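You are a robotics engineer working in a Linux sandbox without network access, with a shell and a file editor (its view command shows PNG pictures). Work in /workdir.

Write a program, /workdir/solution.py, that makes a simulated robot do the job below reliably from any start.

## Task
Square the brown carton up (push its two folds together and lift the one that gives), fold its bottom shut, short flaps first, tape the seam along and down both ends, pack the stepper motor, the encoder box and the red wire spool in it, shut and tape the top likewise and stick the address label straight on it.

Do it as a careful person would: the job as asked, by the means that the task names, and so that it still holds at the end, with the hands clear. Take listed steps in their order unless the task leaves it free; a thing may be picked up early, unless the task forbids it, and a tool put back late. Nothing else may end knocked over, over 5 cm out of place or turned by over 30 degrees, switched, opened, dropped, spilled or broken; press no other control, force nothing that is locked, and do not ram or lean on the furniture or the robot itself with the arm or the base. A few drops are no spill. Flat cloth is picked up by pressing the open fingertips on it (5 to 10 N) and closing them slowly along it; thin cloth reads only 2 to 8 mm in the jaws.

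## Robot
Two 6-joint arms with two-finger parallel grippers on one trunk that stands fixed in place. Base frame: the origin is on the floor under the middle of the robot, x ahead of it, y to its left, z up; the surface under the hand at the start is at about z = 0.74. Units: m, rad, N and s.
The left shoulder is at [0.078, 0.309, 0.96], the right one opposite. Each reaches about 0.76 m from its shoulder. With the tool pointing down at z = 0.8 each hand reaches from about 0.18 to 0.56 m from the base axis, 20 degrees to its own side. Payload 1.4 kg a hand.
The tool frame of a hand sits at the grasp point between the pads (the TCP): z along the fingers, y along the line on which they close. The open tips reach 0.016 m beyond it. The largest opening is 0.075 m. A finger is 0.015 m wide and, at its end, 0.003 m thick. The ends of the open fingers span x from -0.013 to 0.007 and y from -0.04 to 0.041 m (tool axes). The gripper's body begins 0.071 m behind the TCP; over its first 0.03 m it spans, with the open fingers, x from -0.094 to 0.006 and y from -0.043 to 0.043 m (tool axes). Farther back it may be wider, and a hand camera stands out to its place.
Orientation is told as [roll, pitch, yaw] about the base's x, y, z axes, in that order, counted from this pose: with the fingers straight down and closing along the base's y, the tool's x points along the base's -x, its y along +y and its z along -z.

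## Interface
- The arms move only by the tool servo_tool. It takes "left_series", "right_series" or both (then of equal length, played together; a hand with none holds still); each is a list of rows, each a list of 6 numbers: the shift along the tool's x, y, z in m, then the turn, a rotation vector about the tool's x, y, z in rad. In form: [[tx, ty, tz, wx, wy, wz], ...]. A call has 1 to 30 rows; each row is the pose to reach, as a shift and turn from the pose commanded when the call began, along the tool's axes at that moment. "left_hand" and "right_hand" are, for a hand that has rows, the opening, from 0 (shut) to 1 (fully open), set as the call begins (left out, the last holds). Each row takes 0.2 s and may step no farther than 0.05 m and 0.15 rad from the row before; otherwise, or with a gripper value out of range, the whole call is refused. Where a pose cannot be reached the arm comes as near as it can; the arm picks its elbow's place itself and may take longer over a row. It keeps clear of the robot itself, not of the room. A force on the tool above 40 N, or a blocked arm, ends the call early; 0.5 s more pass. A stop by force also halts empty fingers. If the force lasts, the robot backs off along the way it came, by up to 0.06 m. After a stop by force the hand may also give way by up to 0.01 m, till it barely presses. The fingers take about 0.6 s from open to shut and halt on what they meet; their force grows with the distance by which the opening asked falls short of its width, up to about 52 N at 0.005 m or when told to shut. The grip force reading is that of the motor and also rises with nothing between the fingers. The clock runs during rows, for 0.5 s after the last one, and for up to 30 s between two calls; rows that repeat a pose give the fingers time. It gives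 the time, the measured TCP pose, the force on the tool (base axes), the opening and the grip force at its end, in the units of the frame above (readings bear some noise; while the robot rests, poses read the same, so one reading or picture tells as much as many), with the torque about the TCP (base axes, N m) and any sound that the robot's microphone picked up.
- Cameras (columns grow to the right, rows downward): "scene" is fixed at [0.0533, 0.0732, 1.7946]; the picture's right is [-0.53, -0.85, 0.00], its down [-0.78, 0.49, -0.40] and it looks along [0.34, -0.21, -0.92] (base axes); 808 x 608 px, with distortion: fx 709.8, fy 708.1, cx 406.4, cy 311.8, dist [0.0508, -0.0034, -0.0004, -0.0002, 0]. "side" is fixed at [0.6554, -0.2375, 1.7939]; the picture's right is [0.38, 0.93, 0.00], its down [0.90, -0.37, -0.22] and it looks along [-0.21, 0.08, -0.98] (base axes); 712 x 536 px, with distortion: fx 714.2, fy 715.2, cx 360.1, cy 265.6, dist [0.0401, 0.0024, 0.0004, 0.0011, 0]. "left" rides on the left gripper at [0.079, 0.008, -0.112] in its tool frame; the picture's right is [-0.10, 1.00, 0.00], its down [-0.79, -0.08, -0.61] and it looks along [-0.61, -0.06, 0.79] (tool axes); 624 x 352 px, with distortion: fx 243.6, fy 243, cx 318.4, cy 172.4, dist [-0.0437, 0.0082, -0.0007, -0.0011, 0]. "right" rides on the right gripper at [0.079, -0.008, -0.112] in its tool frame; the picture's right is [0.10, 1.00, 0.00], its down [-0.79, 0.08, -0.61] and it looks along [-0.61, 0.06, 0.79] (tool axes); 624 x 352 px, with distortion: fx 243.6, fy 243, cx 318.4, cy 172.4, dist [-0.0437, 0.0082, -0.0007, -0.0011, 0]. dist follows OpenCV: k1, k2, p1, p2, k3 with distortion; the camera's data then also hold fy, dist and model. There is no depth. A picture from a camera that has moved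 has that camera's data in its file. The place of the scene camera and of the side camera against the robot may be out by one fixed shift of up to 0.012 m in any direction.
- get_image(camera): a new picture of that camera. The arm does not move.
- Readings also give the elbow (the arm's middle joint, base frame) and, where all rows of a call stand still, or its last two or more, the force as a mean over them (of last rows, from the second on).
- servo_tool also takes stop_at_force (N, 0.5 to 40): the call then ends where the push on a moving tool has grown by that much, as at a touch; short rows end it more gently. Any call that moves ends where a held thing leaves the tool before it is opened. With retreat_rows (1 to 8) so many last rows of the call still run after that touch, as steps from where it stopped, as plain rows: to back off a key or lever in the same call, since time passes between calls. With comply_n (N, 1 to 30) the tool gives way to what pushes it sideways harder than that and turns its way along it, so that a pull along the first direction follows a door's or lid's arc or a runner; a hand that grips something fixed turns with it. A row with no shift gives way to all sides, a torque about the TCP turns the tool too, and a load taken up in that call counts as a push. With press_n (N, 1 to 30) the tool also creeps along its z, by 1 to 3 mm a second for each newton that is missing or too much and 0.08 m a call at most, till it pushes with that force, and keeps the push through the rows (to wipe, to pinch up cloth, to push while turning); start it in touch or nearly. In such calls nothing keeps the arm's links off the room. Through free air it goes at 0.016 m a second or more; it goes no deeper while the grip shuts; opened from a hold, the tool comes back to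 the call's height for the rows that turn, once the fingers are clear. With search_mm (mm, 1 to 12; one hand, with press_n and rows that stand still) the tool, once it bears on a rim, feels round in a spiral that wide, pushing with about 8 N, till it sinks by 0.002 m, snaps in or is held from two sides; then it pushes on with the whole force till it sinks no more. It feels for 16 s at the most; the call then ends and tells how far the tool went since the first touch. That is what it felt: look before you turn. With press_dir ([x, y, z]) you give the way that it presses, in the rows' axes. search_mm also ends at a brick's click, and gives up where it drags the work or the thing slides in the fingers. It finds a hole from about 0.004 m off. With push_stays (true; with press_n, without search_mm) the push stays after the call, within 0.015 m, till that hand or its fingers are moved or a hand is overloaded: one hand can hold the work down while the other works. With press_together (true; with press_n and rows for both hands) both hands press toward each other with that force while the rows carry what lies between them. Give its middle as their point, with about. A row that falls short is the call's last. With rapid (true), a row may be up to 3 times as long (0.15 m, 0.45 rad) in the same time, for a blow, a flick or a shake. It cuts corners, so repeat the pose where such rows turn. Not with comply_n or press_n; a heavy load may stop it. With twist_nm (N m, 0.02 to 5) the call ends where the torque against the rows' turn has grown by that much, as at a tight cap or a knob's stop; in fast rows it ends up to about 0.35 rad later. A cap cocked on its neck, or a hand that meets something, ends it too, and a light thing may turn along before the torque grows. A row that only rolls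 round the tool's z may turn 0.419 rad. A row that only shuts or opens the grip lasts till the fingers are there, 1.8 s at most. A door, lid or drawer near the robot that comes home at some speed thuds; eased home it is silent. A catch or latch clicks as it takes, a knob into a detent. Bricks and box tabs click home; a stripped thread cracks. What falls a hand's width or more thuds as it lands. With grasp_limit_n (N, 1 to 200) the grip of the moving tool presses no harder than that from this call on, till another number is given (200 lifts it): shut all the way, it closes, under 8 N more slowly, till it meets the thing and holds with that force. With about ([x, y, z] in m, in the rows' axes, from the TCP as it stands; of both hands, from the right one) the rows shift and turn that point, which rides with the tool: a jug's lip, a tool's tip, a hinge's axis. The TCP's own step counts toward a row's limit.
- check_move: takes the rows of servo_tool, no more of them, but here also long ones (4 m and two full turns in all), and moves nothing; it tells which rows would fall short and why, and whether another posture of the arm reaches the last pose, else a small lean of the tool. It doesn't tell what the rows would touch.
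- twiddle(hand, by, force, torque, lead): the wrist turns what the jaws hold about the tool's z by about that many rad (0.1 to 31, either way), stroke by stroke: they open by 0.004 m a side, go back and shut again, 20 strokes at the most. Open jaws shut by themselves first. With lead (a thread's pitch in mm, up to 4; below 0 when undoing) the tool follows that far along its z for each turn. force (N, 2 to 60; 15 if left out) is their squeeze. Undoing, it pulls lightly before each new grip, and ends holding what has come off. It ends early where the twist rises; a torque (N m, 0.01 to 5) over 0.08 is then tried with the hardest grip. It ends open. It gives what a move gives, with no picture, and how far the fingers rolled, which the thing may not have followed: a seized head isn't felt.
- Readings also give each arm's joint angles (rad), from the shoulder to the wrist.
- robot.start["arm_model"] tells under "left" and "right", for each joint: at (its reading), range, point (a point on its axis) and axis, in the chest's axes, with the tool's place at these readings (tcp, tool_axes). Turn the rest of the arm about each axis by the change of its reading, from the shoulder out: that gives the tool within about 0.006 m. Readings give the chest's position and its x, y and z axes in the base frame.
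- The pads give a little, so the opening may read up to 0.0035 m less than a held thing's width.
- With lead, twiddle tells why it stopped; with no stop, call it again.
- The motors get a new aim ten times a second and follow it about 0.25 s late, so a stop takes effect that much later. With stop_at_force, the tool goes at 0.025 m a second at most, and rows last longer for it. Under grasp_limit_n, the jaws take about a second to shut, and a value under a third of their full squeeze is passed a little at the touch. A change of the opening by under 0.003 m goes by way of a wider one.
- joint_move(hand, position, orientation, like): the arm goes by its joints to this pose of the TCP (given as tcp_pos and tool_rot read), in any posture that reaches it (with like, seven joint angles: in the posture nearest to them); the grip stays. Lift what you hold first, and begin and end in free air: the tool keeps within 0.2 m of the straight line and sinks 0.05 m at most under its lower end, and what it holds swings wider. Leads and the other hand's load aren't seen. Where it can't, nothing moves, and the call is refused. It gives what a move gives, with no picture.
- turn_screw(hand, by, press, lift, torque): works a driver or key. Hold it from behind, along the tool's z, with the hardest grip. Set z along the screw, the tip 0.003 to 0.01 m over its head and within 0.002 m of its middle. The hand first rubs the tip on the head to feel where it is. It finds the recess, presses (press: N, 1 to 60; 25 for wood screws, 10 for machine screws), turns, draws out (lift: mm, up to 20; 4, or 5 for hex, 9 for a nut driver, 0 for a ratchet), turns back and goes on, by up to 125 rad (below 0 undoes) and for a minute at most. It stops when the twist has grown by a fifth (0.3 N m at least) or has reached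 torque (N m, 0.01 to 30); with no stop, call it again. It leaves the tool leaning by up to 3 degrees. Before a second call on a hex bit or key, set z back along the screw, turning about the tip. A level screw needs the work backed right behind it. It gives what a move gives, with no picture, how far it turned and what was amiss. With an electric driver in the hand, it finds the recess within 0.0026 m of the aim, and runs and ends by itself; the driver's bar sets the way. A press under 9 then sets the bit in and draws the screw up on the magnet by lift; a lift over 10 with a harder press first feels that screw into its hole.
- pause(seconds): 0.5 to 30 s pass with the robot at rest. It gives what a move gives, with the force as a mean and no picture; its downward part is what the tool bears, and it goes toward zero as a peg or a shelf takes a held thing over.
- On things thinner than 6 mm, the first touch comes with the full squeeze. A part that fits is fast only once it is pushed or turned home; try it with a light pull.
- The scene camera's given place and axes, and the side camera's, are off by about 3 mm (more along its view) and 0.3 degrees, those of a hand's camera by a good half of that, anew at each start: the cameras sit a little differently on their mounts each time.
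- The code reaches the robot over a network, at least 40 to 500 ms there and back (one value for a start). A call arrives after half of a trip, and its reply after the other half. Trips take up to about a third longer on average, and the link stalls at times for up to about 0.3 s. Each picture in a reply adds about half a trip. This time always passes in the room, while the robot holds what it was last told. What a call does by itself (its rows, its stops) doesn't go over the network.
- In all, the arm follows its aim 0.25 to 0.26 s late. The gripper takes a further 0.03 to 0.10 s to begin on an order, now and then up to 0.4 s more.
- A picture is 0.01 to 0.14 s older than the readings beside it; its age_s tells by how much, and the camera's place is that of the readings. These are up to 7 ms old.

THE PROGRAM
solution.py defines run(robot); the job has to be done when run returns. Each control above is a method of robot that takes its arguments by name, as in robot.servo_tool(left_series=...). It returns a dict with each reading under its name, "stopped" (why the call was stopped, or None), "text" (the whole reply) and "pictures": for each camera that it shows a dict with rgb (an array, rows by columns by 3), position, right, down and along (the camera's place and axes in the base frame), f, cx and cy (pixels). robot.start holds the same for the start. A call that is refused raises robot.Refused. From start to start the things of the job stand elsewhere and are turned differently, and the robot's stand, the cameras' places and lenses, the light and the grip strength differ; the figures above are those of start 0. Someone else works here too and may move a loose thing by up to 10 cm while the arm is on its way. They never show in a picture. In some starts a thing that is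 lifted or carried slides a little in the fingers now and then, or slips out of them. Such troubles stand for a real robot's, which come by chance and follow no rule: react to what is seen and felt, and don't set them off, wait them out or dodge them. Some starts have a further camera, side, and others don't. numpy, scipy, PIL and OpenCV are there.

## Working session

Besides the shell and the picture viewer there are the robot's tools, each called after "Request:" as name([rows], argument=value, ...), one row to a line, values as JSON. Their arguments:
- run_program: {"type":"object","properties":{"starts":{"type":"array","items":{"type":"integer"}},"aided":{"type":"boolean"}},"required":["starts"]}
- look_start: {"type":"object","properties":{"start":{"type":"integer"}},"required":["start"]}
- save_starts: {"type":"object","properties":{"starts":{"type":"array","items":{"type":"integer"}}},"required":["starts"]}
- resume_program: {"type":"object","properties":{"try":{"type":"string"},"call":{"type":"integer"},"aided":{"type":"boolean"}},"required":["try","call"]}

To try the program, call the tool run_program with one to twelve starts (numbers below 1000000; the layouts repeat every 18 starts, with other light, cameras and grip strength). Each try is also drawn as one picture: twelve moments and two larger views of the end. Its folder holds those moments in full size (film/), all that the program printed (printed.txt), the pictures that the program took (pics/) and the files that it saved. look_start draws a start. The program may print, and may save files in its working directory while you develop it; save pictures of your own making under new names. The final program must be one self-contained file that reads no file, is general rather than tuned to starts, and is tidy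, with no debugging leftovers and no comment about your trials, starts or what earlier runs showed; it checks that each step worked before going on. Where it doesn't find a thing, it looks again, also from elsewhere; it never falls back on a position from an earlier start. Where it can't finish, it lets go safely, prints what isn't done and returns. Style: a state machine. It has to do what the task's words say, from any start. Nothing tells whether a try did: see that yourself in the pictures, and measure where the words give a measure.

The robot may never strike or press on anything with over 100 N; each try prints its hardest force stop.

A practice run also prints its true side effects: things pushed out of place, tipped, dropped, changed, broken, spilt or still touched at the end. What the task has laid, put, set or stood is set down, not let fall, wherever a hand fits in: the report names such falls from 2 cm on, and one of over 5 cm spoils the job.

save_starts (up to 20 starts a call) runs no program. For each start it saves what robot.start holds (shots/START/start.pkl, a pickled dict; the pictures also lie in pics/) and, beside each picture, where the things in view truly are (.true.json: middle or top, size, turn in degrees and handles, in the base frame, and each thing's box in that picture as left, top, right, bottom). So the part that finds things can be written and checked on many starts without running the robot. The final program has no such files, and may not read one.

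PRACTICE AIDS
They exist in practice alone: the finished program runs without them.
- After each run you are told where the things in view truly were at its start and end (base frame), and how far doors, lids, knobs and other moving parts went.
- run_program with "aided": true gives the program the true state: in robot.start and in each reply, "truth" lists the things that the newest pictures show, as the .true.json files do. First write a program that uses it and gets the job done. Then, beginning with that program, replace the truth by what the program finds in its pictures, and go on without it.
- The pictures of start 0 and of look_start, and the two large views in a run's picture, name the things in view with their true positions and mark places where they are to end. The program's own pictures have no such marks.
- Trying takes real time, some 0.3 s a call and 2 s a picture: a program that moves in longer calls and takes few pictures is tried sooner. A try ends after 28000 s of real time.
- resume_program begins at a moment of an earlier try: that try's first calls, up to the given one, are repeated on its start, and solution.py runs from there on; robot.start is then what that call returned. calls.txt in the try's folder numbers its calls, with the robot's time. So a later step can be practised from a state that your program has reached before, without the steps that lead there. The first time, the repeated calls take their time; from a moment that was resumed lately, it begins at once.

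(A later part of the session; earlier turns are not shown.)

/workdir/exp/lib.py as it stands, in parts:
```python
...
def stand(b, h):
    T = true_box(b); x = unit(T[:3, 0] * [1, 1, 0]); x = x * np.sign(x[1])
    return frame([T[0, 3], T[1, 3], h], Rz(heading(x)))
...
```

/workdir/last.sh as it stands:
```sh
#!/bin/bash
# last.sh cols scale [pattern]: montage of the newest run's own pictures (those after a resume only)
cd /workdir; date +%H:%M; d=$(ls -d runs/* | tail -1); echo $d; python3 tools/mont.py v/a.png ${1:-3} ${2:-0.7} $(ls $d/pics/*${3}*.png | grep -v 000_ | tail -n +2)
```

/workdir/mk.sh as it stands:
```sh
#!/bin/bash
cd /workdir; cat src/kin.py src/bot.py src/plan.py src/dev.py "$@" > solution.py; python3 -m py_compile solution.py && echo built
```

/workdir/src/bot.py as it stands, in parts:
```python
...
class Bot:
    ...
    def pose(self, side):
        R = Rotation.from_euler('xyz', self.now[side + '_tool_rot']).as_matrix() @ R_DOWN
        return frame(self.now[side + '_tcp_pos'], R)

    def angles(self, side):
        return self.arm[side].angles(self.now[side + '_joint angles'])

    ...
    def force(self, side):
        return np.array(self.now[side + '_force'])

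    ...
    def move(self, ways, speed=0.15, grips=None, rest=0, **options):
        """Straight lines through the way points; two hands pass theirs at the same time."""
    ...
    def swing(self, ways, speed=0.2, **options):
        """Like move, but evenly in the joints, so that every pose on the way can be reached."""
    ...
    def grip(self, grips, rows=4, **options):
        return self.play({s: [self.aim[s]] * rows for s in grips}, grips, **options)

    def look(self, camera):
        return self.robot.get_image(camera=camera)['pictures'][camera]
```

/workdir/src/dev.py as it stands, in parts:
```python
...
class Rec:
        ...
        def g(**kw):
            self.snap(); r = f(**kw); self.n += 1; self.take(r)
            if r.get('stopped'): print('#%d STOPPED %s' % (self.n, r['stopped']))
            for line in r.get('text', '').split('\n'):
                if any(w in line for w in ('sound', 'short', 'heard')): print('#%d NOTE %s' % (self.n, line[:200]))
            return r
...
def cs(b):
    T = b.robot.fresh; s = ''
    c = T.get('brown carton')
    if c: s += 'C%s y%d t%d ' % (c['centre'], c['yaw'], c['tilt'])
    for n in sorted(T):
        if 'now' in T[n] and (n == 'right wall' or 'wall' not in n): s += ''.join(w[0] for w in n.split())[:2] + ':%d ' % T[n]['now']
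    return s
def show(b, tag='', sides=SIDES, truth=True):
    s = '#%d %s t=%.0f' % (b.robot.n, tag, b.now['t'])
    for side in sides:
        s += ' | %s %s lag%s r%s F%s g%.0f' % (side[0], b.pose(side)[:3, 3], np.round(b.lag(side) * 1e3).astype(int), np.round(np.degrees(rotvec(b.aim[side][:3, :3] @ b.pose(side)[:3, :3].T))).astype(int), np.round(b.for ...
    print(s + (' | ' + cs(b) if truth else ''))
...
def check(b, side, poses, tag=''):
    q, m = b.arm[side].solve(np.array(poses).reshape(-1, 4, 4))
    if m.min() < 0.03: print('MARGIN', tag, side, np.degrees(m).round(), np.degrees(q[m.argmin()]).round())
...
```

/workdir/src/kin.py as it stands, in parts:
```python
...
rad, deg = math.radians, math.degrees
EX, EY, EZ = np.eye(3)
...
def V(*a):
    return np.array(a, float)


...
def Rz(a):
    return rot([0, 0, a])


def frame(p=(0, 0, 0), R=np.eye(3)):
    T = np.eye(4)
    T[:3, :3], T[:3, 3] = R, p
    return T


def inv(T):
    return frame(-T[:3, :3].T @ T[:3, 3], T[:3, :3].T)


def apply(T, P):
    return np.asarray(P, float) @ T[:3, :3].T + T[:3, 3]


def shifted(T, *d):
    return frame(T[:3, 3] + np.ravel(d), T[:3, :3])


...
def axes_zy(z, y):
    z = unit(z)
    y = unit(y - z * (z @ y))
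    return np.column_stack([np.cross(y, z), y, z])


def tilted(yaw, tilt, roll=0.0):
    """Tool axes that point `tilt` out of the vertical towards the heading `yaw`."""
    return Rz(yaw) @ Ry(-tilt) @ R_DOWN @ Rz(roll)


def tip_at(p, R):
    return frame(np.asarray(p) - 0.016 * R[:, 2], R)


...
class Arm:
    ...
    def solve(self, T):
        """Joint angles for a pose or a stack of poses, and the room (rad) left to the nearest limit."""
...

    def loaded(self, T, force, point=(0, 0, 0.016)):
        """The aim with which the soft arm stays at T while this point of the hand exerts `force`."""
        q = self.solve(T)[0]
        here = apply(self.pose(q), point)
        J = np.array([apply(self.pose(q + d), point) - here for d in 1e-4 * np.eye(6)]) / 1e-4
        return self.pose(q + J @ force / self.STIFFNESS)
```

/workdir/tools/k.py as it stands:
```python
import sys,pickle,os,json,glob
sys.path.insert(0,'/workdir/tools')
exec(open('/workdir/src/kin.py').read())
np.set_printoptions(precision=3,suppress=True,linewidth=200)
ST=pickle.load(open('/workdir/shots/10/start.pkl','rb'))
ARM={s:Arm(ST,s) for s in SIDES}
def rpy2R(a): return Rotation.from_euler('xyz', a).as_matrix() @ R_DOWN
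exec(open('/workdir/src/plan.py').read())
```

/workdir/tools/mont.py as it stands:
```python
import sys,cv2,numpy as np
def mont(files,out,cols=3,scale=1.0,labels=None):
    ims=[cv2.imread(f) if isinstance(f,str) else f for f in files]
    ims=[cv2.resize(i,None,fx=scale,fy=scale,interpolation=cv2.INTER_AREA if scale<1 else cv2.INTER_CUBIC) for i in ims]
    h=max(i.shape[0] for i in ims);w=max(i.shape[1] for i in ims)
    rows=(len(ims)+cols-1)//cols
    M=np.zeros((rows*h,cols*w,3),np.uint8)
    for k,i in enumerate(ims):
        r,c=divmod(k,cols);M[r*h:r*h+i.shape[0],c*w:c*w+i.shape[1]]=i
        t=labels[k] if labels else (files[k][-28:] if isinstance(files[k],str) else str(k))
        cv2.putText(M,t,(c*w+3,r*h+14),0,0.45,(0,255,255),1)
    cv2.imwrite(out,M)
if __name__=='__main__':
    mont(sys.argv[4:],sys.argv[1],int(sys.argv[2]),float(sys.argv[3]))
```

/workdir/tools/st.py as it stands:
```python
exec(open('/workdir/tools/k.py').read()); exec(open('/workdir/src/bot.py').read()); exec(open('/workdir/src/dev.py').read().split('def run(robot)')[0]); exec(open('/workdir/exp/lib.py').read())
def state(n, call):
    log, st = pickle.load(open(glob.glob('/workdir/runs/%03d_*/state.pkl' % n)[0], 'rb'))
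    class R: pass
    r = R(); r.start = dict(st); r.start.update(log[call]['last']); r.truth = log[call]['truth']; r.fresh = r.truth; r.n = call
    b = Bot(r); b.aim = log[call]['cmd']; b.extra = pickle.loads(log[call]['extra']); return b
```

View /workdir/v/a.png

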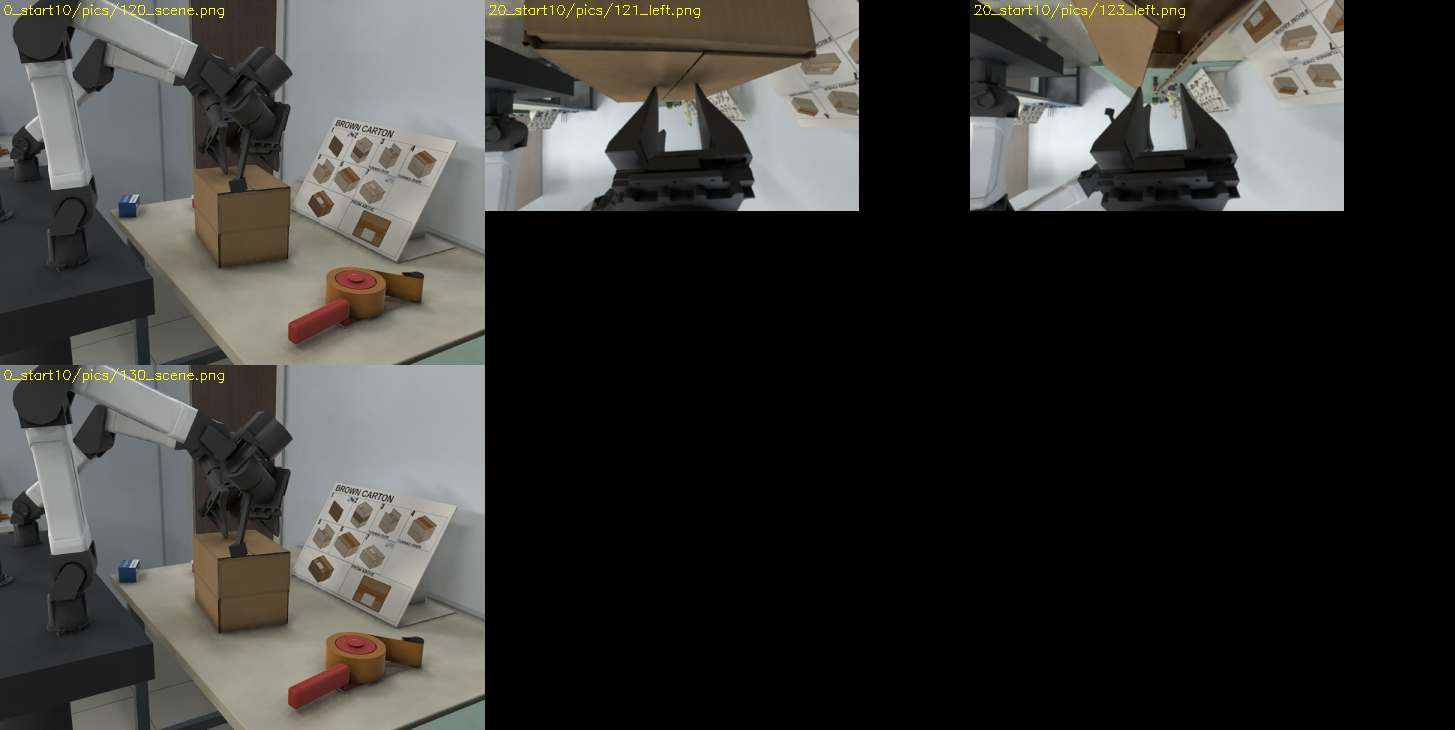

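```bash
cd /workdir
cat >> exp/lib.py <<'E'
ROLLER = V(0.141, -0.0495, 0)
def gun_grasp(alpha, gx=-0.05, gz=-0.006):
    a = rad(alpha)
    return frame([gx, -0.017, gz], axes_zy(V(math.sin(a), 0, -math.cos(a)), -EY))
def gun_at(S, x, z, phi, y=0.0):
    c, s = math.cos(rad(phi)), math.sin(rad(phi))
    R = np.column_stack([(-c, 0, -s), (-s, 0, c), (0, 1, 0)])
    return S @ frame(V(x, y, z) - R @ ROLLER, R)
TAPE_WAY = [(-.15, -.05, 80), (-.126, -.05, 80), (-.126, .012, 80), (-.1, .016, 75), (0, .016, 65), (.1, .016, 45), (.126, .012, 40), (.126, -.05, 40), (.126, -.05, 75)]
E
python3 - <<'E'
exec(open('/workdir/tools/st.py').read())
A=ARM['right']
for al in (0,15,25):
  for yaw in (81,90,100,110,120):
    o='al %d yaw %d:'%(al,yaw)
    for c in ((.472,-.139),(.42,-.1),(.47,-.22),(.5,-.1)):
      ms=[]
      for h in (.911,.835):
        S=frame([*c,h],Rz(rad(yaw)))
        q,m=A.solve(np.array([gun_at(S,*w)@gun_grasp(al) for w in TAPE_WAY])); i=m.argmin()
        ms.append('%d(w%d j%d)'%(deg(m[i]),i,np.minimum(q[i]-A.lo,A.hi-q[i]).argmin()+1))
      o+='  '+'/'.join(ms)
    print(o)
for al in (0,15,25):
  for turn in (0,20,30,40):
    G=frame([.494,-.511,.769],Rz(rad(10))); T=G@gun_grasp(al); T=frame(T[:3,3],Rz(rad(turn))@T[:3,:3]); q,m=A.solve(T); print(al,turn,np.degrees(q).round(),round(deg(m)))
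E
```

```text
al 0 yaw 81:  21(w6 j5)/16(w0 j3)  14(w6 j5)/8(w0 j3)  25(w0 j3)/15(w0 j3)  -26(w6 j3)/0(w6 j5)
al 0 yaw 90:  27(w6 j5)/19(w0 j3)  20(w6 j5)/10(w0 j3)  29(w1 j3)/19(w1 j3)  27(w6 j5)/22(w0 j4)
al 0 yaw 100:  33(w1 j3)/21(w1 j4)  25(w0 j3)/14(w0 j3)  33(w7 j4)/17(w7 j4)  35(w6 j5)/23(w1 j4)
al 0 yaw 110:  35(w7 j4)/20(w7 j4)  29(w1 j3)/19(w1 j3)  28(w7 j4)/9(w7 j4)  40(w7 j4)/24(w1 j4)
al 0 yaw 120:  30(w7 j4)/12(w7 j4)  31(w7 j4)/15(w7 j4)  25(w8 j3)/1(w7 j4)  34(w7 j4)/18(w7 j4)
al 15 yaw 81:  -77(w6 j3)/-32(w6 j3)  -139(w6 j5)/-89(w6 j5)  17(w6 j5)/17(w6 j5)  -165(w6 j3)/-120(w6 j3)
al 15 yaw 90:  12(w6 j5)/18(w6 j5)  -31(w6 j3)/12(w6 j5)  22(w6 j5)/22(w6 j5)  -66(w6 j3)/-24(w6 j3)
al 15 yaw 100:  23(w6 j5)/23(w6 j5)  17(w6 j5)/17(w6 j5)  28(w6 j5)/28(w6 j5)  24(w6 j5)/24(w6 j5)
al 15 yaw 110:  30(w6 j5)/30(w6 j5)  22(w6 j5)/22(w6 j5)  34(w6 j5)/34(w8 j3)  31(w6 j5)/31(w6 j5)
al 15 yaw 120:  36(w6 j5)/36(w6 j5)  28(w6 j5)/28(w6 j5)  39(w7 j3)/27(w8 j3)  38(w6 j5)/38(w6 j5)
al 25 yaw 81:  -223(w6 j4)/-167(w6 j4)  -294(w6 j4)/-237(w6 j4)  -66(w6 j3)/-12(w6 j3)  -320(w6 j4)/-264(w6 j3)
al 25 yaw 90:  -104(w6 j3)/-50(w6 j3)  -174(w6 j4)/-117(w6 j4)  19(w6 j5)/19(w6 j5)  -190(w6 j3)/-136(w6 j3)
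al 25 yaw 100:  8(w6 j5)/20(w6 j5)  -50(w6 j3)/3(w6 j5)  23(w6 j5)/23(w6 j5)  -65(w6 j3)/-14(w6 j3)
al 25 yaw 110:  25(w6 j5)/25(w6 j5)  19(w6 j5)/19(w6 j5)  28(w6 j5)/28(w6 j5)  26(w6 j5)/26(w6 j5)
al 25 yaw 120:  31(w6 j5)/31(w6 j5)  24(w6 j5)/24(w6 j5)  34(w6 j5)/34(w6 j5)  32(w6 j5)/32(w6 j5)
0 0 [-35.  46.  91.  43.  -0. 135.] -17
0 20 [-36.  49.  86.  45.  -0. 114.] 4
0 30 [-37.  50.  83.  46.  -0. 103.] 15
0 40 [-37.  52.  80.  48.  -0.  93.] 25
15 0 [-40.  42. 105.  24. -11. 131.] -13
15 20 [-42.  47.  94.  34. -14. 109.] 9
15 30 [-42.  50.  88.  40. -15.  98.] 20
15 40 [-42.  54.  81.  46. -15.  88.] 30
25 0 [-42.  41. 112.  11. -20. 130.] -12
25 20 [-45.  48.  98.  27. -24. 107.] 11
25 30 [-45.  52.  89.  37. -25.  95.] 23
25 40 [-45.  57.  79.  46. -25.  84.] 34
```

```bash
cd /workdir; cat >> exp/lib.py <<'E'
def tp(b, *keys):
    for k, v in b.robot.fresh.items():
        if any(w in k for w in keys): print('   ', {a: c for a, c in v.items() if a != 'box'})
E
cat > exp/e20.py <<'E'
FROM=(20,94)
def main(b):
    S = stand(b, 0.911)
    G = frame([.494, -.511, .769], Rz(rad(10))); H = gun_grasp(0)
    T = G @ H; T = frame(T[:3, 3], Rz(rad(24)) @ T[:3, :3])
    b.swing({'right': [shifted(b.aim['right'], 0, -0.08, 0), shifted(T, 0, 0, 0.14), shifted(T, 0, 0, 0.07)]}, grips={'right': .075}); show(b, 'over', ['right'], False)
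    b.look('right'); b.look('side'); tp(b, 'tape', 'gun')
    b.move({'right': T}, 0.08, rest=1); show(b, 'down', ['right'], False)
    b.grip({'right': .04}); b.grip({'right': .03}); b.grip({'right': 0}, 5); show(b, 'gripped', ['right'], False); print(b.now['right_grip_force'])
    b.look('right'); b.look('side'); tp(b, 'tape', 'gun')
    b.move({'right': shifted(T, 0, 0, 0.1)}, 0.06, rest=3); show(b, 'lifted', ['right'], False); print(b.now['right_torque'], np.degrees(b.arm['right'].solve(b.aim['right'])[0] - b.angles('right')))
    b.look('scene'); tp(b, 'tape', 'gun')
    A = gun_at(S, -.19, 0.0, 80) @ H
    b.swing({'right': [shifted(A, 0, -0.04, 0.03), A]}, 0.15); b.move({'right': A}, rest=3); show(b, 'ready', ['right'], False); print(b.now['right_torque'], np.degrees(b.arm['right'].solve(b.aim['right'])[0] - b.angles('right')))
    b.look('scene'); b.look('side'); b.look('left'); b.look('right'); tp(b, 'tape', 'gun')
    print('gun by readings', (b.pose('right') @ inv(H))[:3])
E
./mk.sh exp/lib.py exp/e20.py
```

```text
built
```

Request:
resume_program(try="020_start10", call=94, aided=true)

```text
start 10: the program ran to its end; ended at 178 s after 19 calls; force stops 0; side effects: spares gun is still touched; picture: runs/021_start10/film.png
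truly, at the start (base frame, m): brown carton middle [0.45, -0.11, 0.742], turned -90.0 degrees; stepper motor middle [0.615, 0.005, 0.77], turned -65.0 degrees; brown carton inside top [0.41, -0.11, 0.823], turned -90.0 degrees; encoder box middle [0.308, 0.22, 0.762], turned 65.0 degrees; red wire spool middle [0.505, 0.165, 0.759], turned 92.0 degrees; address label middle [0.575, 0.145, 0.815], turned -90.0 degrees; brown carton left bottom flap middle [0.368, -0.08, 0.748], turned to 0.0 degrees (shut 90.0, open 0.0); brown carton front bottom flap middle [0.364, -0.11, 0.742], turned to 0.0 degrees (shut 90.0, open 0.0); brown carton left wall middle [0.45, -0.08, 0.748], turned to 2.0 degrees (shut 90.0, open 0.0); brown carton back bottom flap middle [0.364, -0.27, 0.751], turned to 0.0 degrees (shut 90.0, open 0.0); brown carton right bottom flap middle [0.368, -0.3, 0.745], turned to -0.0 degrees (shut 90.0, open 0.0); brown carton back wall middle [0.45, -0.27, 0.751], turned to 178.0 degrees (shut 90.0, open 0.0); brown carton left top flap middle [0.532, -0.08, 0.748], turned to 0.0 degrees (shut 90.0, open 0.0); brown carton front top flap middle [0.536, -0.11, 0.742], turned to 0.0 degrees (shut 90.0, open 0.0); brown carton right wall middle [0.45, -0.3, 0.745], turned to 2.0 degrees (shut 90.0, open 0.0); brown carton back top flap middle [0.536, -0.27, 0.751], turned to 0.0 degrees (shut 90.0, open 0.0)
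truly, at the end (base frame, m): brown carton middle [0.391, -0.123, 0.866], turned -99.0 degrees; stepper motor middle [0.625, 0.011, 0.77], turned -80.0 degrees; brown carton inside top [0.472, -0.137, 0.906], turned -99.0 degrees; encoder box middle [0.308, 0.22, 0.762], turned 65.0 degrees; red wire spool middle [0.505, 0.165, 0.759], turned 92.0 degrees; address label middle [0.576, 0.145, 0.815], turned -90.0 degrees; red tape gun middle [0.419, -0.351, 1.021], turned -130.0 degrees; brown carton front bottom flap middle [0.423, -0.129, 0.937], turned to 52.9 degrees (shut 90.0, open 0.0); brown carton left bottom flap middle [0.483, -0.067, 0.91], turned to 88.0 degrees (shut 90.0, open 0.0); brown carton back bottom flap middle [0.521, -0.147, 0.937], turned to 52.4 degrees (shut 90.0, open 0.0); brown carton left wall middle [0.49, -0.027, 0.866], turned to 89.1 degrees (shut 90.0, open 0.0); brown carton right bottom flap middle [0.461, -0.208, 0.91], turned to 87.9 degrees (shut 90.0, open 0.0); brown carton back wall middle [0.553, -0.152, 0.866], turned to 90.9 degrees (shut 90.0, open 0.0); brown carton right wall middle [0.454, -0.248, 0.866], turned to 89.1 degrees (shut 90.0, open 0.0); brown carton left top flap middle [0.49, -0.028, 0.784], turned to 1.1 degrees (shut 90.0, open 0.0); brown carton front top flap middle [0.392, -0.123, 0.78], turned to 1.5 degrees (shut 90.0, open 0.0)
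truly, parts that move: brown carton left bottom flap turns from 90 (shut) to 0 (open) degrees: 0 at the start, 0 to 90 on the way, 88 at the end; brown carton front bottom flap turns from 90 (shut) to 0 (open) degrees: 0 at the start, 0 to 90.3 on the way, 52.9 at the end; brown carton left wall turns from 90 (shut) to 0 (open) degrees: 2 at the start, 2 to 89.1 on the way, 89.1 at the end; brown carton back bottom flap turns from 90 (shut) to 0 (open) degrees: 0 at the start, -0.6 to 90.3 on the way, 52.4 at the end; brown carton right bottom flap turns from 90 (shut) to 0 (open) degrees: -0 at the start, -0 to 90 on the way, 87.9 at the end; brown carton back wall turns from 90 (shut) to 0 (open) degrees: 178 at the start, 90.9 to 178 on the way, 90.9 at the end; brown carton left top flap turns from 90 (shut) to 0 (open) degrees: 0 at the start, 0 to 1.2 on the way, 1.1 at the end; brown carton front top flap turns from 90 (shut) to 0 (open) degrees: 0 at the start, 0 to 4.6 on the way, 1.5 at the end
#96 over t=157 | r [ 0.449 -0.535  0.84 ] lag[-1 -1 -7] r[0 0 0] F[-4  4  0] g75
    {'name': 'red tape gun', 'centre': [0.494, -0.511, 0.769], 'size': [0.307, 0.125, 0.058], 'yaw': 10.0, 'tilt': 0, 'foot_top_z': [0.74, 0.798], 'handles': [[0.405, -0.544, 0.769]]}
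#99 down t=159 | r [ 0.449 -0.536  0.767] lag[-2  0 -4] r[0 0 0] F[ 1 -1  0] g75
#102 gripped t=164 | r [ 0.45  -0.538  0.767] lag[-2  2 -4] r[0 0 0] F[ 1 -2  0] g22
57.6
    {'name': 'red tape gun', 'centre': [0.481, -0.492, 0.77], 'size': [0.307, 0.125, 0.058], 'yaw': 36.0, 'tilt': 2, 'foot_top_z': [0.739, 0.8], 'handles': [[0.415, -0.561, 0.77]]}
#105 lifted t=167 | r [ 0.438 -0.535  0.843] lag[ 9 -1 20] r[ 0 -3  0] F[ 0  1 -5] g22
[-0.2, 0.13, -0.02] [-0.13  -2.015 -0.754 -0.062 -1.902 -0.349]
    {'name': 'red tape gun', 'centre': [0.468, -0.49, 0.843], 'size': [0.307, 0.125, 0.058], 'yaw': 36.0, 'tilt': 3, 'foot_top_z': [0.805, 0.88], 'handles': [[0.403, -0.559, 0.847]]}
#109 ready t=178 | r [ 0.44  -0.325  1.064] lag[ 6 -4 41] r[-1 -8  0] F[ 2 -1 -2] g22
[0.16, -0.01, 0.02] [-0.461 -1.023 -1.414 -5.768 -0.106 -1.406]
    {'name': 'red tape gun', 'centre': [0.419, -0.351, 1.021], 'size': [0.307, 0.125, 0.058], 'yaw': -130.0, 'tilt': 83, 'foot_top_z': [0.856, 1.186], 'handles': [[0.436, -0.317, 1.108]]}
gun by readings [[-0.162 -0.133 -0.978  0.424]
 [-0.153 -0.976  0.158 -0.348]
 [-0.975  0.175  0.138  1.019]]
real 62 s
```

```bash
cd /workdir; ./last.sh 3 0.7; head -7 $(ls -d runs/* | tail -1)/printed.txt | cut -c1-300
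```

```text
17:19
runs/021_start10
#96 over t=157 | r [ 0.449 -0.535  0.84 ] lag[-1 -1 -7] r[0 0 0] F[-4  4  0] g75
    {'name': 'red tape gun', 'centre': [0.494, -0.511, 0.769], 'size': [0.307, 0.125, 0.058], 'yaw': 10.0, 'tilt': 0, 'foot_top_z': [0.74, 0.798], 'handles': [[0.405, -0.544, 0.769]]}
#99 down t=159 | r [ 0.449 -0.536  0.767] lag[-2  0 -4] r[0 0 0] F[ 1 -1  0] g75
#102 gripped t=164 | r [ 0.45  -0.538  0.767] lag[-2  2 -4] r[0 0 0] F[ 1 -2  0] g22
57.6
    {'name': 'red tape gun', 'centre': [0.481, -0.492, 0.77], 'size': [0.307, 0.125, 0.058], 'yaw': 36.0, 'tilt': 2, 'foot_top_z': [0.739, 0.8], 'handles': [[0.415, -0.561, 0.77]]}
#105 lifted t=167 | r [ 0.438 -0.535  0.843] lag[ 9 -1 20] r[ 0 -3  0] F[ 0  1 -5] g22
```

View /workdir/v/a.png

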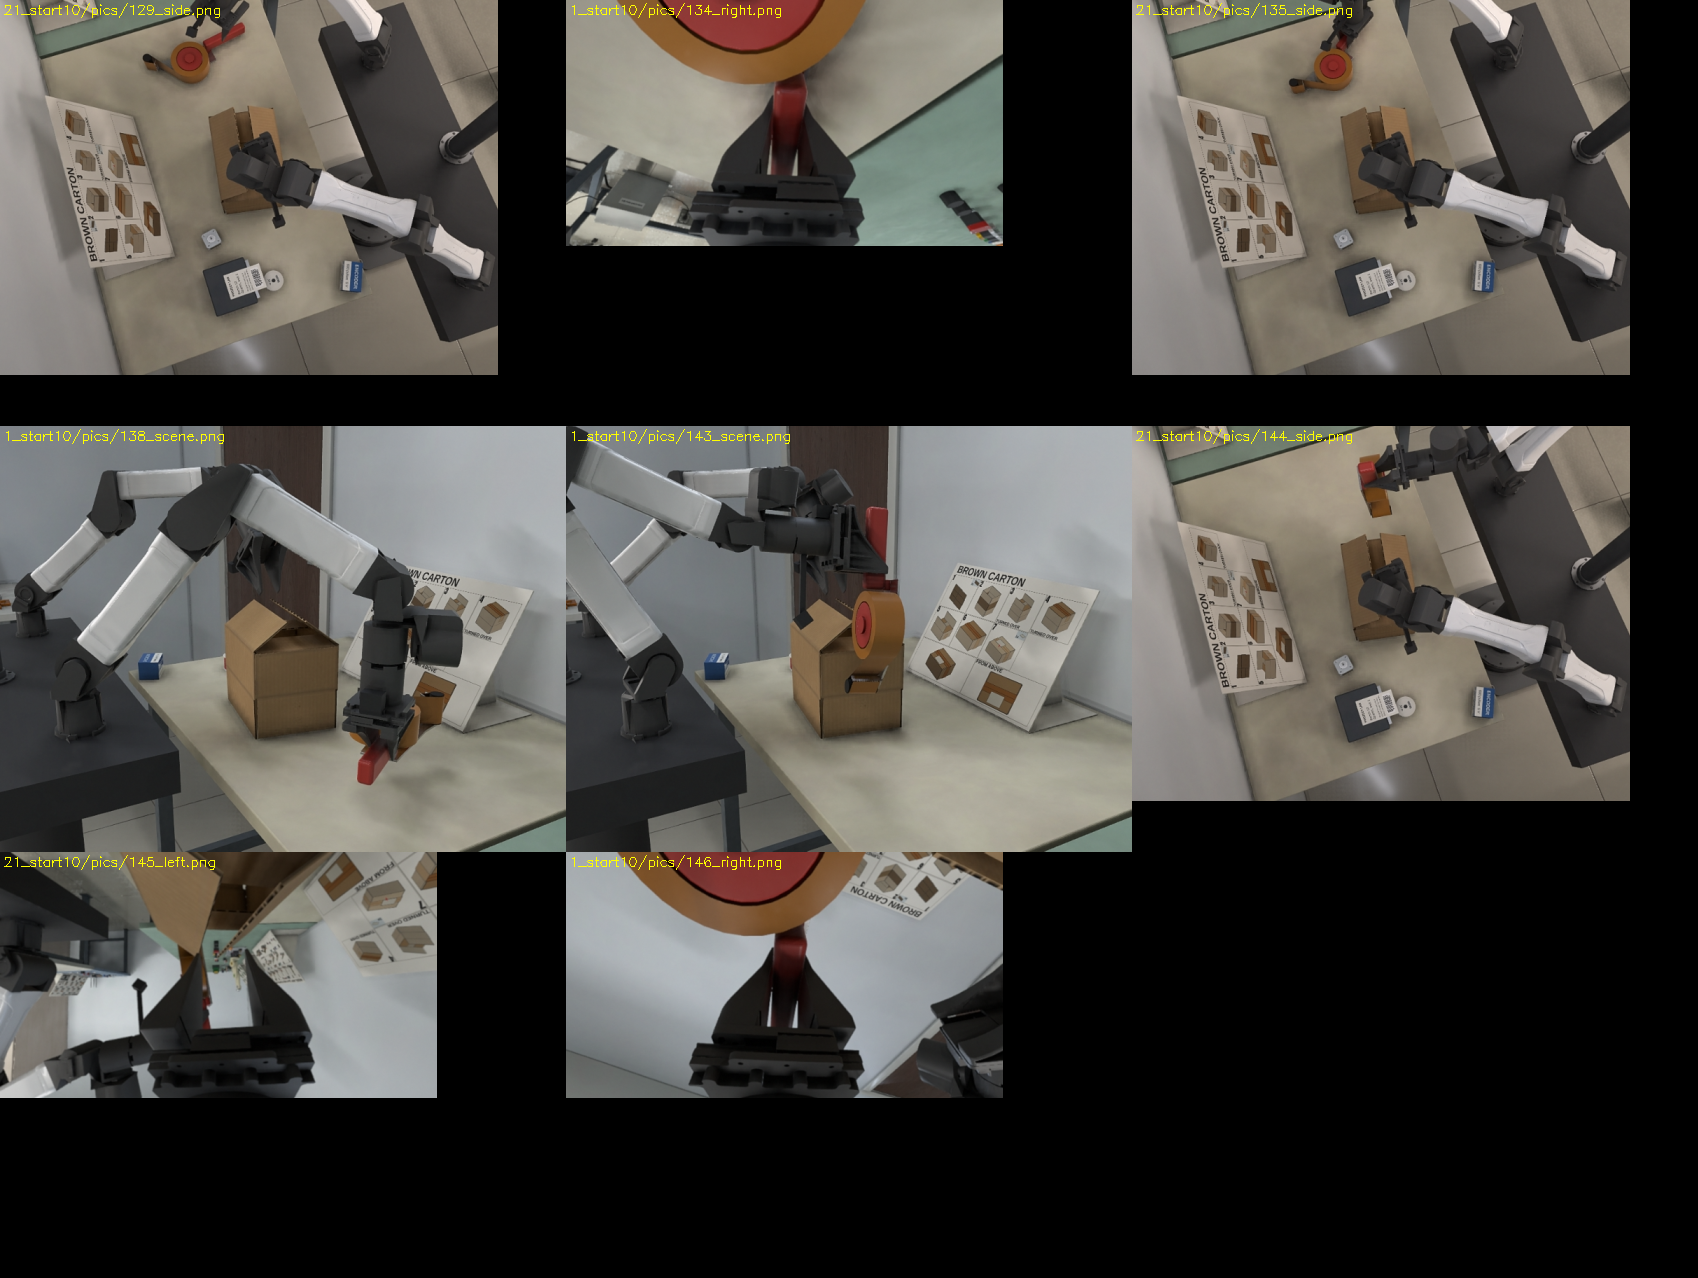

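```bash
cd /workdir
python3 - <<'E'
s=open('/workdir/src/kin.py').read()
i=s.index('    def loaded')
s=s[:i]+'''    def loaded(self, T, force, point=(0, 0, 0.016)):
        """The aim with which the soft arm stays at T while these points of the hand exert these forces."""
        q = self.solve(T)[0]
        here = apply(self.pose(q), point)
        torque = V(*[np.sum((apply(self.pose(q + d), point) - here) * force) for d in 1e-4 * np.eye(6)]) / 1e-4
        return self.pose(q + torque / self.STIFFNESS)
'''
open('/workdir/src/kin.py','w').write(s)
E
cat >> exp/lib.py <<'E'
def ltip(b, S, x, y, z, f=0, psi=0, t=48, off=15):
    T = tip_at(apply(S, [x, y, z]), S[:3, :3] @ tilted(math.pi + rad(off), rad(t), -rad(psi)))
    T = b.arm['left'].loaded(T, V(0, 0, -f)); check(b, 'left', [T], 'tip'); return T
def gun_aim(b, S, H, x, z, phi, fx=0, fz=0, y=0.0):
    T = b.arm['right'].loaded(gun_at(S, x, z, phi, y) @ H, np.array([V(0, 0, 4.2), S[:3, :3] @ V(fx, 0, fz)]), apply(inv(H), [V(.01, 0, 0), ROLLER]))
    check(b, 'right', [T], 'gun'); return T
def gshow(b, S, H, tag):
    G = inv(S) @ b.pose('right') @ inv(H); g = b.robot.fresh.get('red tape gun')
    print('#%d %s roller %s phi %.0f lean %.0f F%s%s | %s' % (b.robot.n, tag, apply(G, ROLLER), deg(math.atan2(-G[2, 0], -G[0, 0])), deg(G[2, 2]), np.round(S[:3, :3].T @ b.force('right')).astype(int),
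          ' err %s' % np.round(1e3 * (apply(inv(S), g['centre']) - G[:3, 3])).astype(int) if g else '', cs(b)))
E
cat > exp/e21.py <<'E'
FROM=(21,109)
def main(b):
    S = stand(b, 0.911); H = gun_grasp(0)
    L = lambda *a: ltip(b, S, *a); A = lambda *a: gun_aim(b, S, H, *a)
    b.move({'left': L(.01, 0, .08)}, grips={'left': .075}, rest=1)
    b.move({'left': [L(.01, 0, .035), L(.01, 0, .012, 8)]}, 0.1); b.move({'left': L(.01, 0, .008, 12)}, 0.1, grips={'left': .045}, rest=1); show(b, 'held', ['left'])
    b.move({'right': A(-.16, -.055, 84)}, 0.1, rest=2); gshow(b, S, H, 'pre'); b.look('left')
    b.move({'right': [A(-.126, -.055, 84), A(-.126, -.055, 84, 4)]}, 0.05, rest=3); gshow(b, S, H, 'wall'); b.look('scene')
    b.move({'right': A(-.126, -.02, 84, 4, 2)}, 0.04, rest=1); gshow(b, S, H, 'up')
    b.move({'right': A(-.126, .005, 84, 3, 2)}, 0.04, rest=1); gshow(b, S, H, 'edge'); b.look('scene')
    b.move({'right': [A(-.118, .016, 82, 3, 0), A(-.1, .016, 80, 2, -5)]}, 0.04, rest=1); gshow(b, S, H, 'top')
    b.move({'right': A(-.07, .016, 80, 2, -8)}, 0.04, rest=1); gshow(b, S, H, 'top'); b.look('scene'); b.look('left'); b.look('side')
    tp(b, 'tape', 'gun')
E
./mk.sh exp/lib.py exp/e21.py
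```

```text
built
```

Request:
resume_program(try="021_start10", call=109, aided=true)

```text
start 10: the program ran to its end; ended at 195 s after 15 calls; force stops 0; side effects: spares carton back bottom is still touched; spares carton front bottom is still touched; spares gun is still touched; picture: runs/022_start10/film.png
truly, at the start (base frame, m): brown carton middle [0.45, -0.11, 0.742], turned -90.0 degrees; stepper motor middle [0.615, 0.005, 0.77], turned -65.0 degrees; brown carton inside top [0.41, -0.11, 0.823], turned -90.0 degrees; encoder box middle [0.308, 0.22, 0.762], turned 65.0 degrees; red wire spool middle [0.505, 0.165, 0.759], turned 92.0 degrees; address label middle [0.575, 0.145, 0.815], turned -90.0 degrees; brown carton left bottom flap middle [0.368, -0.08, 0.748], turned to 0.0 degrees (shut 90.0, open 0.0); brown carton front bottom flap middle [0.364, -0.11, 0.742], turned to 0.0 degrees (shut 90.0, open 0.0); brown carton left wall middle [0.45, -0.08, 0.748], turned to 2.0 degrees (shut 90.0, open 0.0); brown carton back bottom flap middle [0.364, -0.27, 0.751], turned to 0.0 degrees (shut 90.0, open 0.0); brown carton right bottom flap middle [0.368, -0.3, 0.745], turned to -0.0 degrees (shut 90.0, open 0.0); brown carton back wall middle [0.45, -0.27, 0.751], turned to 178.0 degrees (shut 90.0, open 0.0); brown carton left top flap middle [0.532, -0.08, 0.748], turned to 0.0 degrees (shut 90.0, open 0.0); brown carton front top flap middle [0.536, -0.11, 0.742], turned to 0.0 degrees (shut 90.0, open 0.0); brown carton right wall middle [0.45, -0.3, 0.745], turned to 2.0 degrees (shut 90.0, open 0.0); brown carton back top flap middle [0.536, -0.27, 0.751], turned to 0.0 degrees (shut 90.0, open 0.0)
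truly, at the end (base frame, m): brown carton middle [0.392, -0.122, 0.866], turned -99.0 degrees; stepper motor middle [0.625, 0.011, 0.77], turned -80.0 degrees; brown carton inside top [0.473, -0.134, 0.906], turned -99.0 degrees; encoder box middle [0.308, 0.22, 0.762], turned 65.0 degrees; red wire spool middle [0.505, 0.165, 0.759], turned 92.0 degrees; address label middle [0.576, 0.145, 0.815], turned -90.0 degrees; brown carton front bottom flap middle [0.432, -0.128, 0.912], turned to 90.3 degrees (shut 90.0, open 0.0); brown carton left bottom flap middle [0.483, -0.065, 0.908], turned to 90.0 degrees (shut 90.0, open 0.0); brown carton back bottom flap middle [0.513, -0.142, 0.912], turned to 90.3 degrees (shut 90.0, open 0.0); red tape gun middle [0.453, -0.225, 1.073], turned -86.0 degrees; brown carton right bottom flap middle [0.462, -0.206, 0.908], turned to 90.0 degrees (shut 90.0, open 0.0); brown carton left wall middle [0.49, -0.025, 0.866], turned to 89.2 degrees (shut 90.0, open 0.0); brown carton back wall middle [0.553, -0.149, 0.866], turned to 90.8 degrees (shut 90.0, open 0.0); brown carton right wall middle [0.456, -0.246, 0.866], turned to 89.2 degrees (shut 90.0, open 0.0); brown carton left top flap middle [0.49, -0.025, 0.784], turned to 1.1 degrees (shut 90.0, open 0.0); brown carton front top flap middle [0.393, -0.122, 0.78], turned to 1.6 degrees (shut 90.0, open 0.0)
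truly, parts that move: brown carton left bottom flap turns from 90 (shut) to 0 (open) degrees: 0 at the start, 0 to 90 on the way, 90 at the end; brown carton front bottom flap turns from 90 (shut) to 0 (open) degrees: 0 at the start, 0 to 90.3 on the way, 90.3 at the end; brown carton left wall turns from 90 (shut) to 0 (open) degrees: 2 at the start, 2 to 89.2 on the way, 89.2 at the end; brown carton back bottom flap turns from 90 (shut) to 0 (open) degrees: 0 at the start, 0 to 90.3 on the way, 90.3 at the end; brown carton right bottom flap turns from 90 (shut) to 0 (open) degrees: -0 at the start, -0 to 90 on the way, 90 at the end; brown carton back wall turns from 90 (shut) to 0 (open) degrees: 178 at the start, 90.8 to 178 on the way, 90.8 at the end; brown carton left top flap turns from 90 (shut) to 0 (open) degrees: 0 at the start, 0 to 1.1 on the way, 1.1 at the end; brown carton front top flap turns from 90 (shut) to 0 (open) degrees: 0 at the start, 0 to 1.9 on the way, 1.6 at the end
#112 held t=182 | l [ 0.473 -0.113  0.93 ] lag[-31  38 -81] r[12 11  2] F[-3  2 12] g45 | C[0.392, -0.122, 0.866] y-99 t90 bb:90 fb:90 ft:1 lb:90 lt:1 rb:90 rw:89 
#113 pre roller [-0.158  0.    -0.054] phi 84 lean 0 F[-1 -1 -2] err [-4  5  0] | C[0.392, -0.122, 0.866] y-99 t90 bb:90 fb:90 ft:1 lb:90 lt:1 rb:90 rw:89 
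#115 wall roller [-0.116  0.002 -0.056] phi 86 lean 0 F[-2  1 -5] err [-6  4 -2] | C[0.392, -0.122, 0.866] y-99 t90 bb:90 fb:90 ft:1 lb:90 lt:1 rb:90 rw:89 
#117 NOTE heard: rip
#117 up roller [-0.115 -0.008 -0.007] phi 86 lean -3 F[-4  1 -3] err [-6  5 -1] | C[0.392, -0.122, 0.866] y-99 t90 bb:90 fb:90 ft:1 lb:90 lt:1 rb:90 rw:89 
#118 edge roller [-0.093 -0.016  0.031] phi 90 lean -5 F[ 1  1 -5] err [-4  4 -1] | C[0.392, -0.122, 0.866] y-99 t90 bb:90 fb:90 ft:1 lb:90 lt:1 rb:90 rw:89 
#120 NOTE heard: rip, rip
#120 top roller [-0.083  0.003  0.016] phi 83 lean -0 F[-2  2 -1] err [-5  5  0] | C[0.392, -0.122, 0.866] y-99 t90 bb:90 fb:90 ft:1 lb:90 lt:1 rb:90 rw:89 
#121 NOTE heard: rip
#121 top roller [-0.058  0.002  0.015] phi 82 lean 0 F[-2  0  2] err [-5  5  0] | C[0.392, -0.122, 0.866] y-99 t90 bb:90 fb:90 ft:1 lb:90 lt:1 rb:90 rw:89 
    {'name': 'red tape gun', 'centre': [0.453, -0.225, 1.073], 'size': [0.307, 0.125, 0.058], 'yaw': -86.0, 'tilt': 92, 'foot_top_z': [0.911, 1.236], 'handles': [[0.455, -0.192, 1.163]]}
real 39 s
```

```bash
cd /workdir; cat > crop.sh <<'E'
#!/bin/bash
# crop.sh cols scale pattern x0 y0 x1 y1 : cropped montage of the newest run's own pictures
cd /workdir; d=${RUN:-$(ls -d runs/* | tail -1)}; python3 - "$d" "$@" <<'P'
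import sys,glob,cv2,numpy as np
d,cols,sc,pat=sys.argv[1],int(sys.argv[2]),float(sys.argv[3]),sys.argv[4]; x0,y0,x1,y1=map(int,sys.argv[5:9])
fs=[f for f in sorted(glob.glob(d+'/pics/*%s*.png'%pat)) if '000_' not in f]
if len(sys.argv)>9: fs=fs[int(sys.argv[9]):]
ims=[cv2.putText(cv2.resize(cv2.imread(f)[y0:y1,x0:x1],None,fx=sc,fy=sc,interpolation=cv2.INTER_CUBIC),f.split('/')[-1][:3],(3,14),0,.5,(0,255,255)) for f in fs]
ims+=[ims[0]*0]*(-len(ims)%cols)
cv2.imwrite('v/a.png',np.vstack([np.hstack(ims[i:i+cols]) for i in range(0,len(ims),cols)])); print(len(fs))
P
E
chmod +x crop.sh; ./crop.sh 3 1.6 scene 280 150 560 450; head -3 $(ls -d runs/* | tail -1)/printed.txt | cut -c1-300
```

```text
3
#112 held t=182 | l [ 0.473 -0.113  0.93 ] lag[-31  38 -81] r[12 11  2] F[-3  2 12] g45 | C[0.392, -0.122, 0.866] y-99 t90 bb:90 fb:90 ft:1 lb:90 lt:1 rb:90 rw:89 
#113 pre roller [-0.158  0.    -0.054] phi 84 lean 0 F[-1 -1 -2] err [-4  5  0] | C[0.392, -0.122, 0.866] y-99 t90 bb:90 fb:90 ft:1 lb:90 lt:1 rb:90 rw:89 
#115 wall roller [-0.116  0.002 -0.056] phi 86 lean 0 F[-2  1 -5] err [-6  4 -2] | C[0.392, -0.122, 0.866] y-99 t90 bb:90 fb:90 ft:1 lb:90 lt:1 rb:90 rw:89 
```

View /workdir/v/a.png

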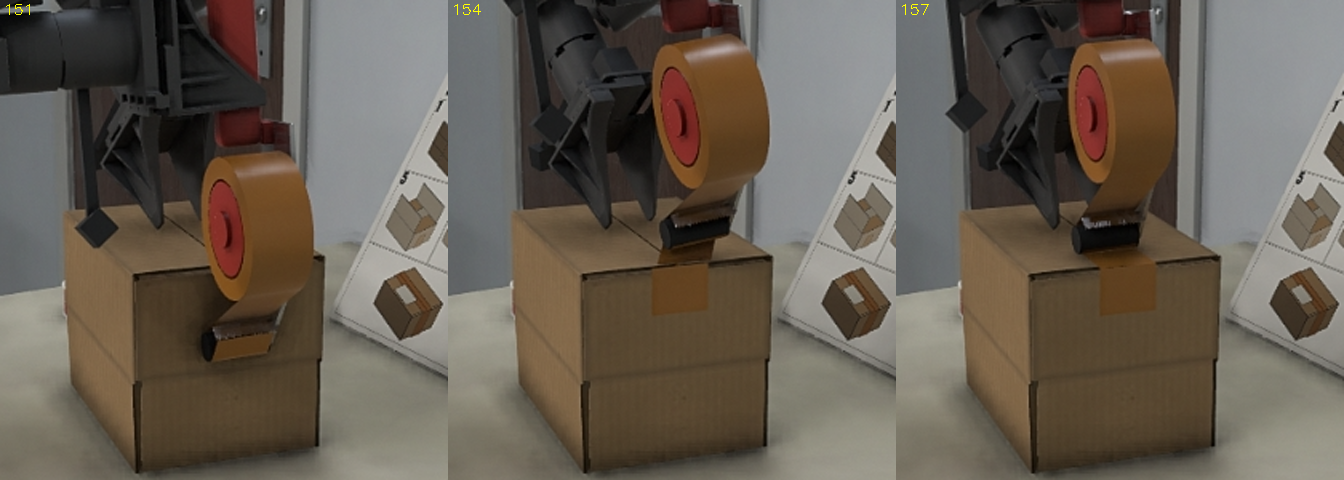

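```bash
cd /workdir; cat > exp/e22.py <<'E'
FROM=(22,121)
def main(b):
    S = stand(b, 0.911); H = gun_grasp(0)
    L = lambda *a: ltip(b, S, *a); A = lambda *a: gun_aim(b, S, H, *a)
    b.move({'right': A(-.058, .016, 80, 0.5, -11)}, 0.04, rest=1); gshow(b, S, H, 'press')
    b.move({'left': [L(.01, 0, .01), L(.03, 0, .03), L(.095, 0, .03), L(.095, 0, .01), L(.095, 0, .008, 8)]}, 0.15, rest=1); show(b, 'moved', ['left'])
    b.move({'right': A(0.0, .016, 80, 0.5, -9)}, 0.04, rest=1); gshow(b, S, H, 'mid')
    b.move({'left': [L(.095, 0, .01), L(.13, 0, .03), shifted(L(.13, 0, .03), -0.05, 0.22, 0.02)]}, 0.15, rest=1); show(b, 'gone', ['left'])
    b.move({'right': [A(0.05, .016, 65, 0.5, -9), A(0.09, .016, 48, 0.5, -8)]}, 0.04, rest=1); gshow(b, S, H, 'end'); b.look('scene'); b.look('left')
    b.move({'right': [A(0.112, .016, 42, 0.5, -4), A(0.13, .008, 40, 0.5, -1)]}, 0.04, rest=1); gshow(b, S, H, 'edge'); b.look('left')
    b.move({'right': [A(0.13, -.02, 40, 0, -1)]}, 0.04, rest=1); gshow(b, S, H, 'down'); b.look('left')
    b.move({'right': [A(0.13, -.05, 40, 0, -1)]}, 0.04, rest=1); gshow(b, S, H, 'down'); b.look('left'); b.look('scene')
    for ph in (55, 70, 85):
        b.move({'right': [A(0.14, -.06, ph, 0, -2)]}, 0.08, rest=1); gshow(b, S, H, 'cut'); b.look('left')
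    b.move({'right': [A(0.19, -.06, 85, 0, 0)]}, 0.05, rest=1); gshow(b, S, H, 'away'); b.look('left'); b.look('scene')
E
./mk.sh exp/lib.py exp/e22.py
```

```text
built
```

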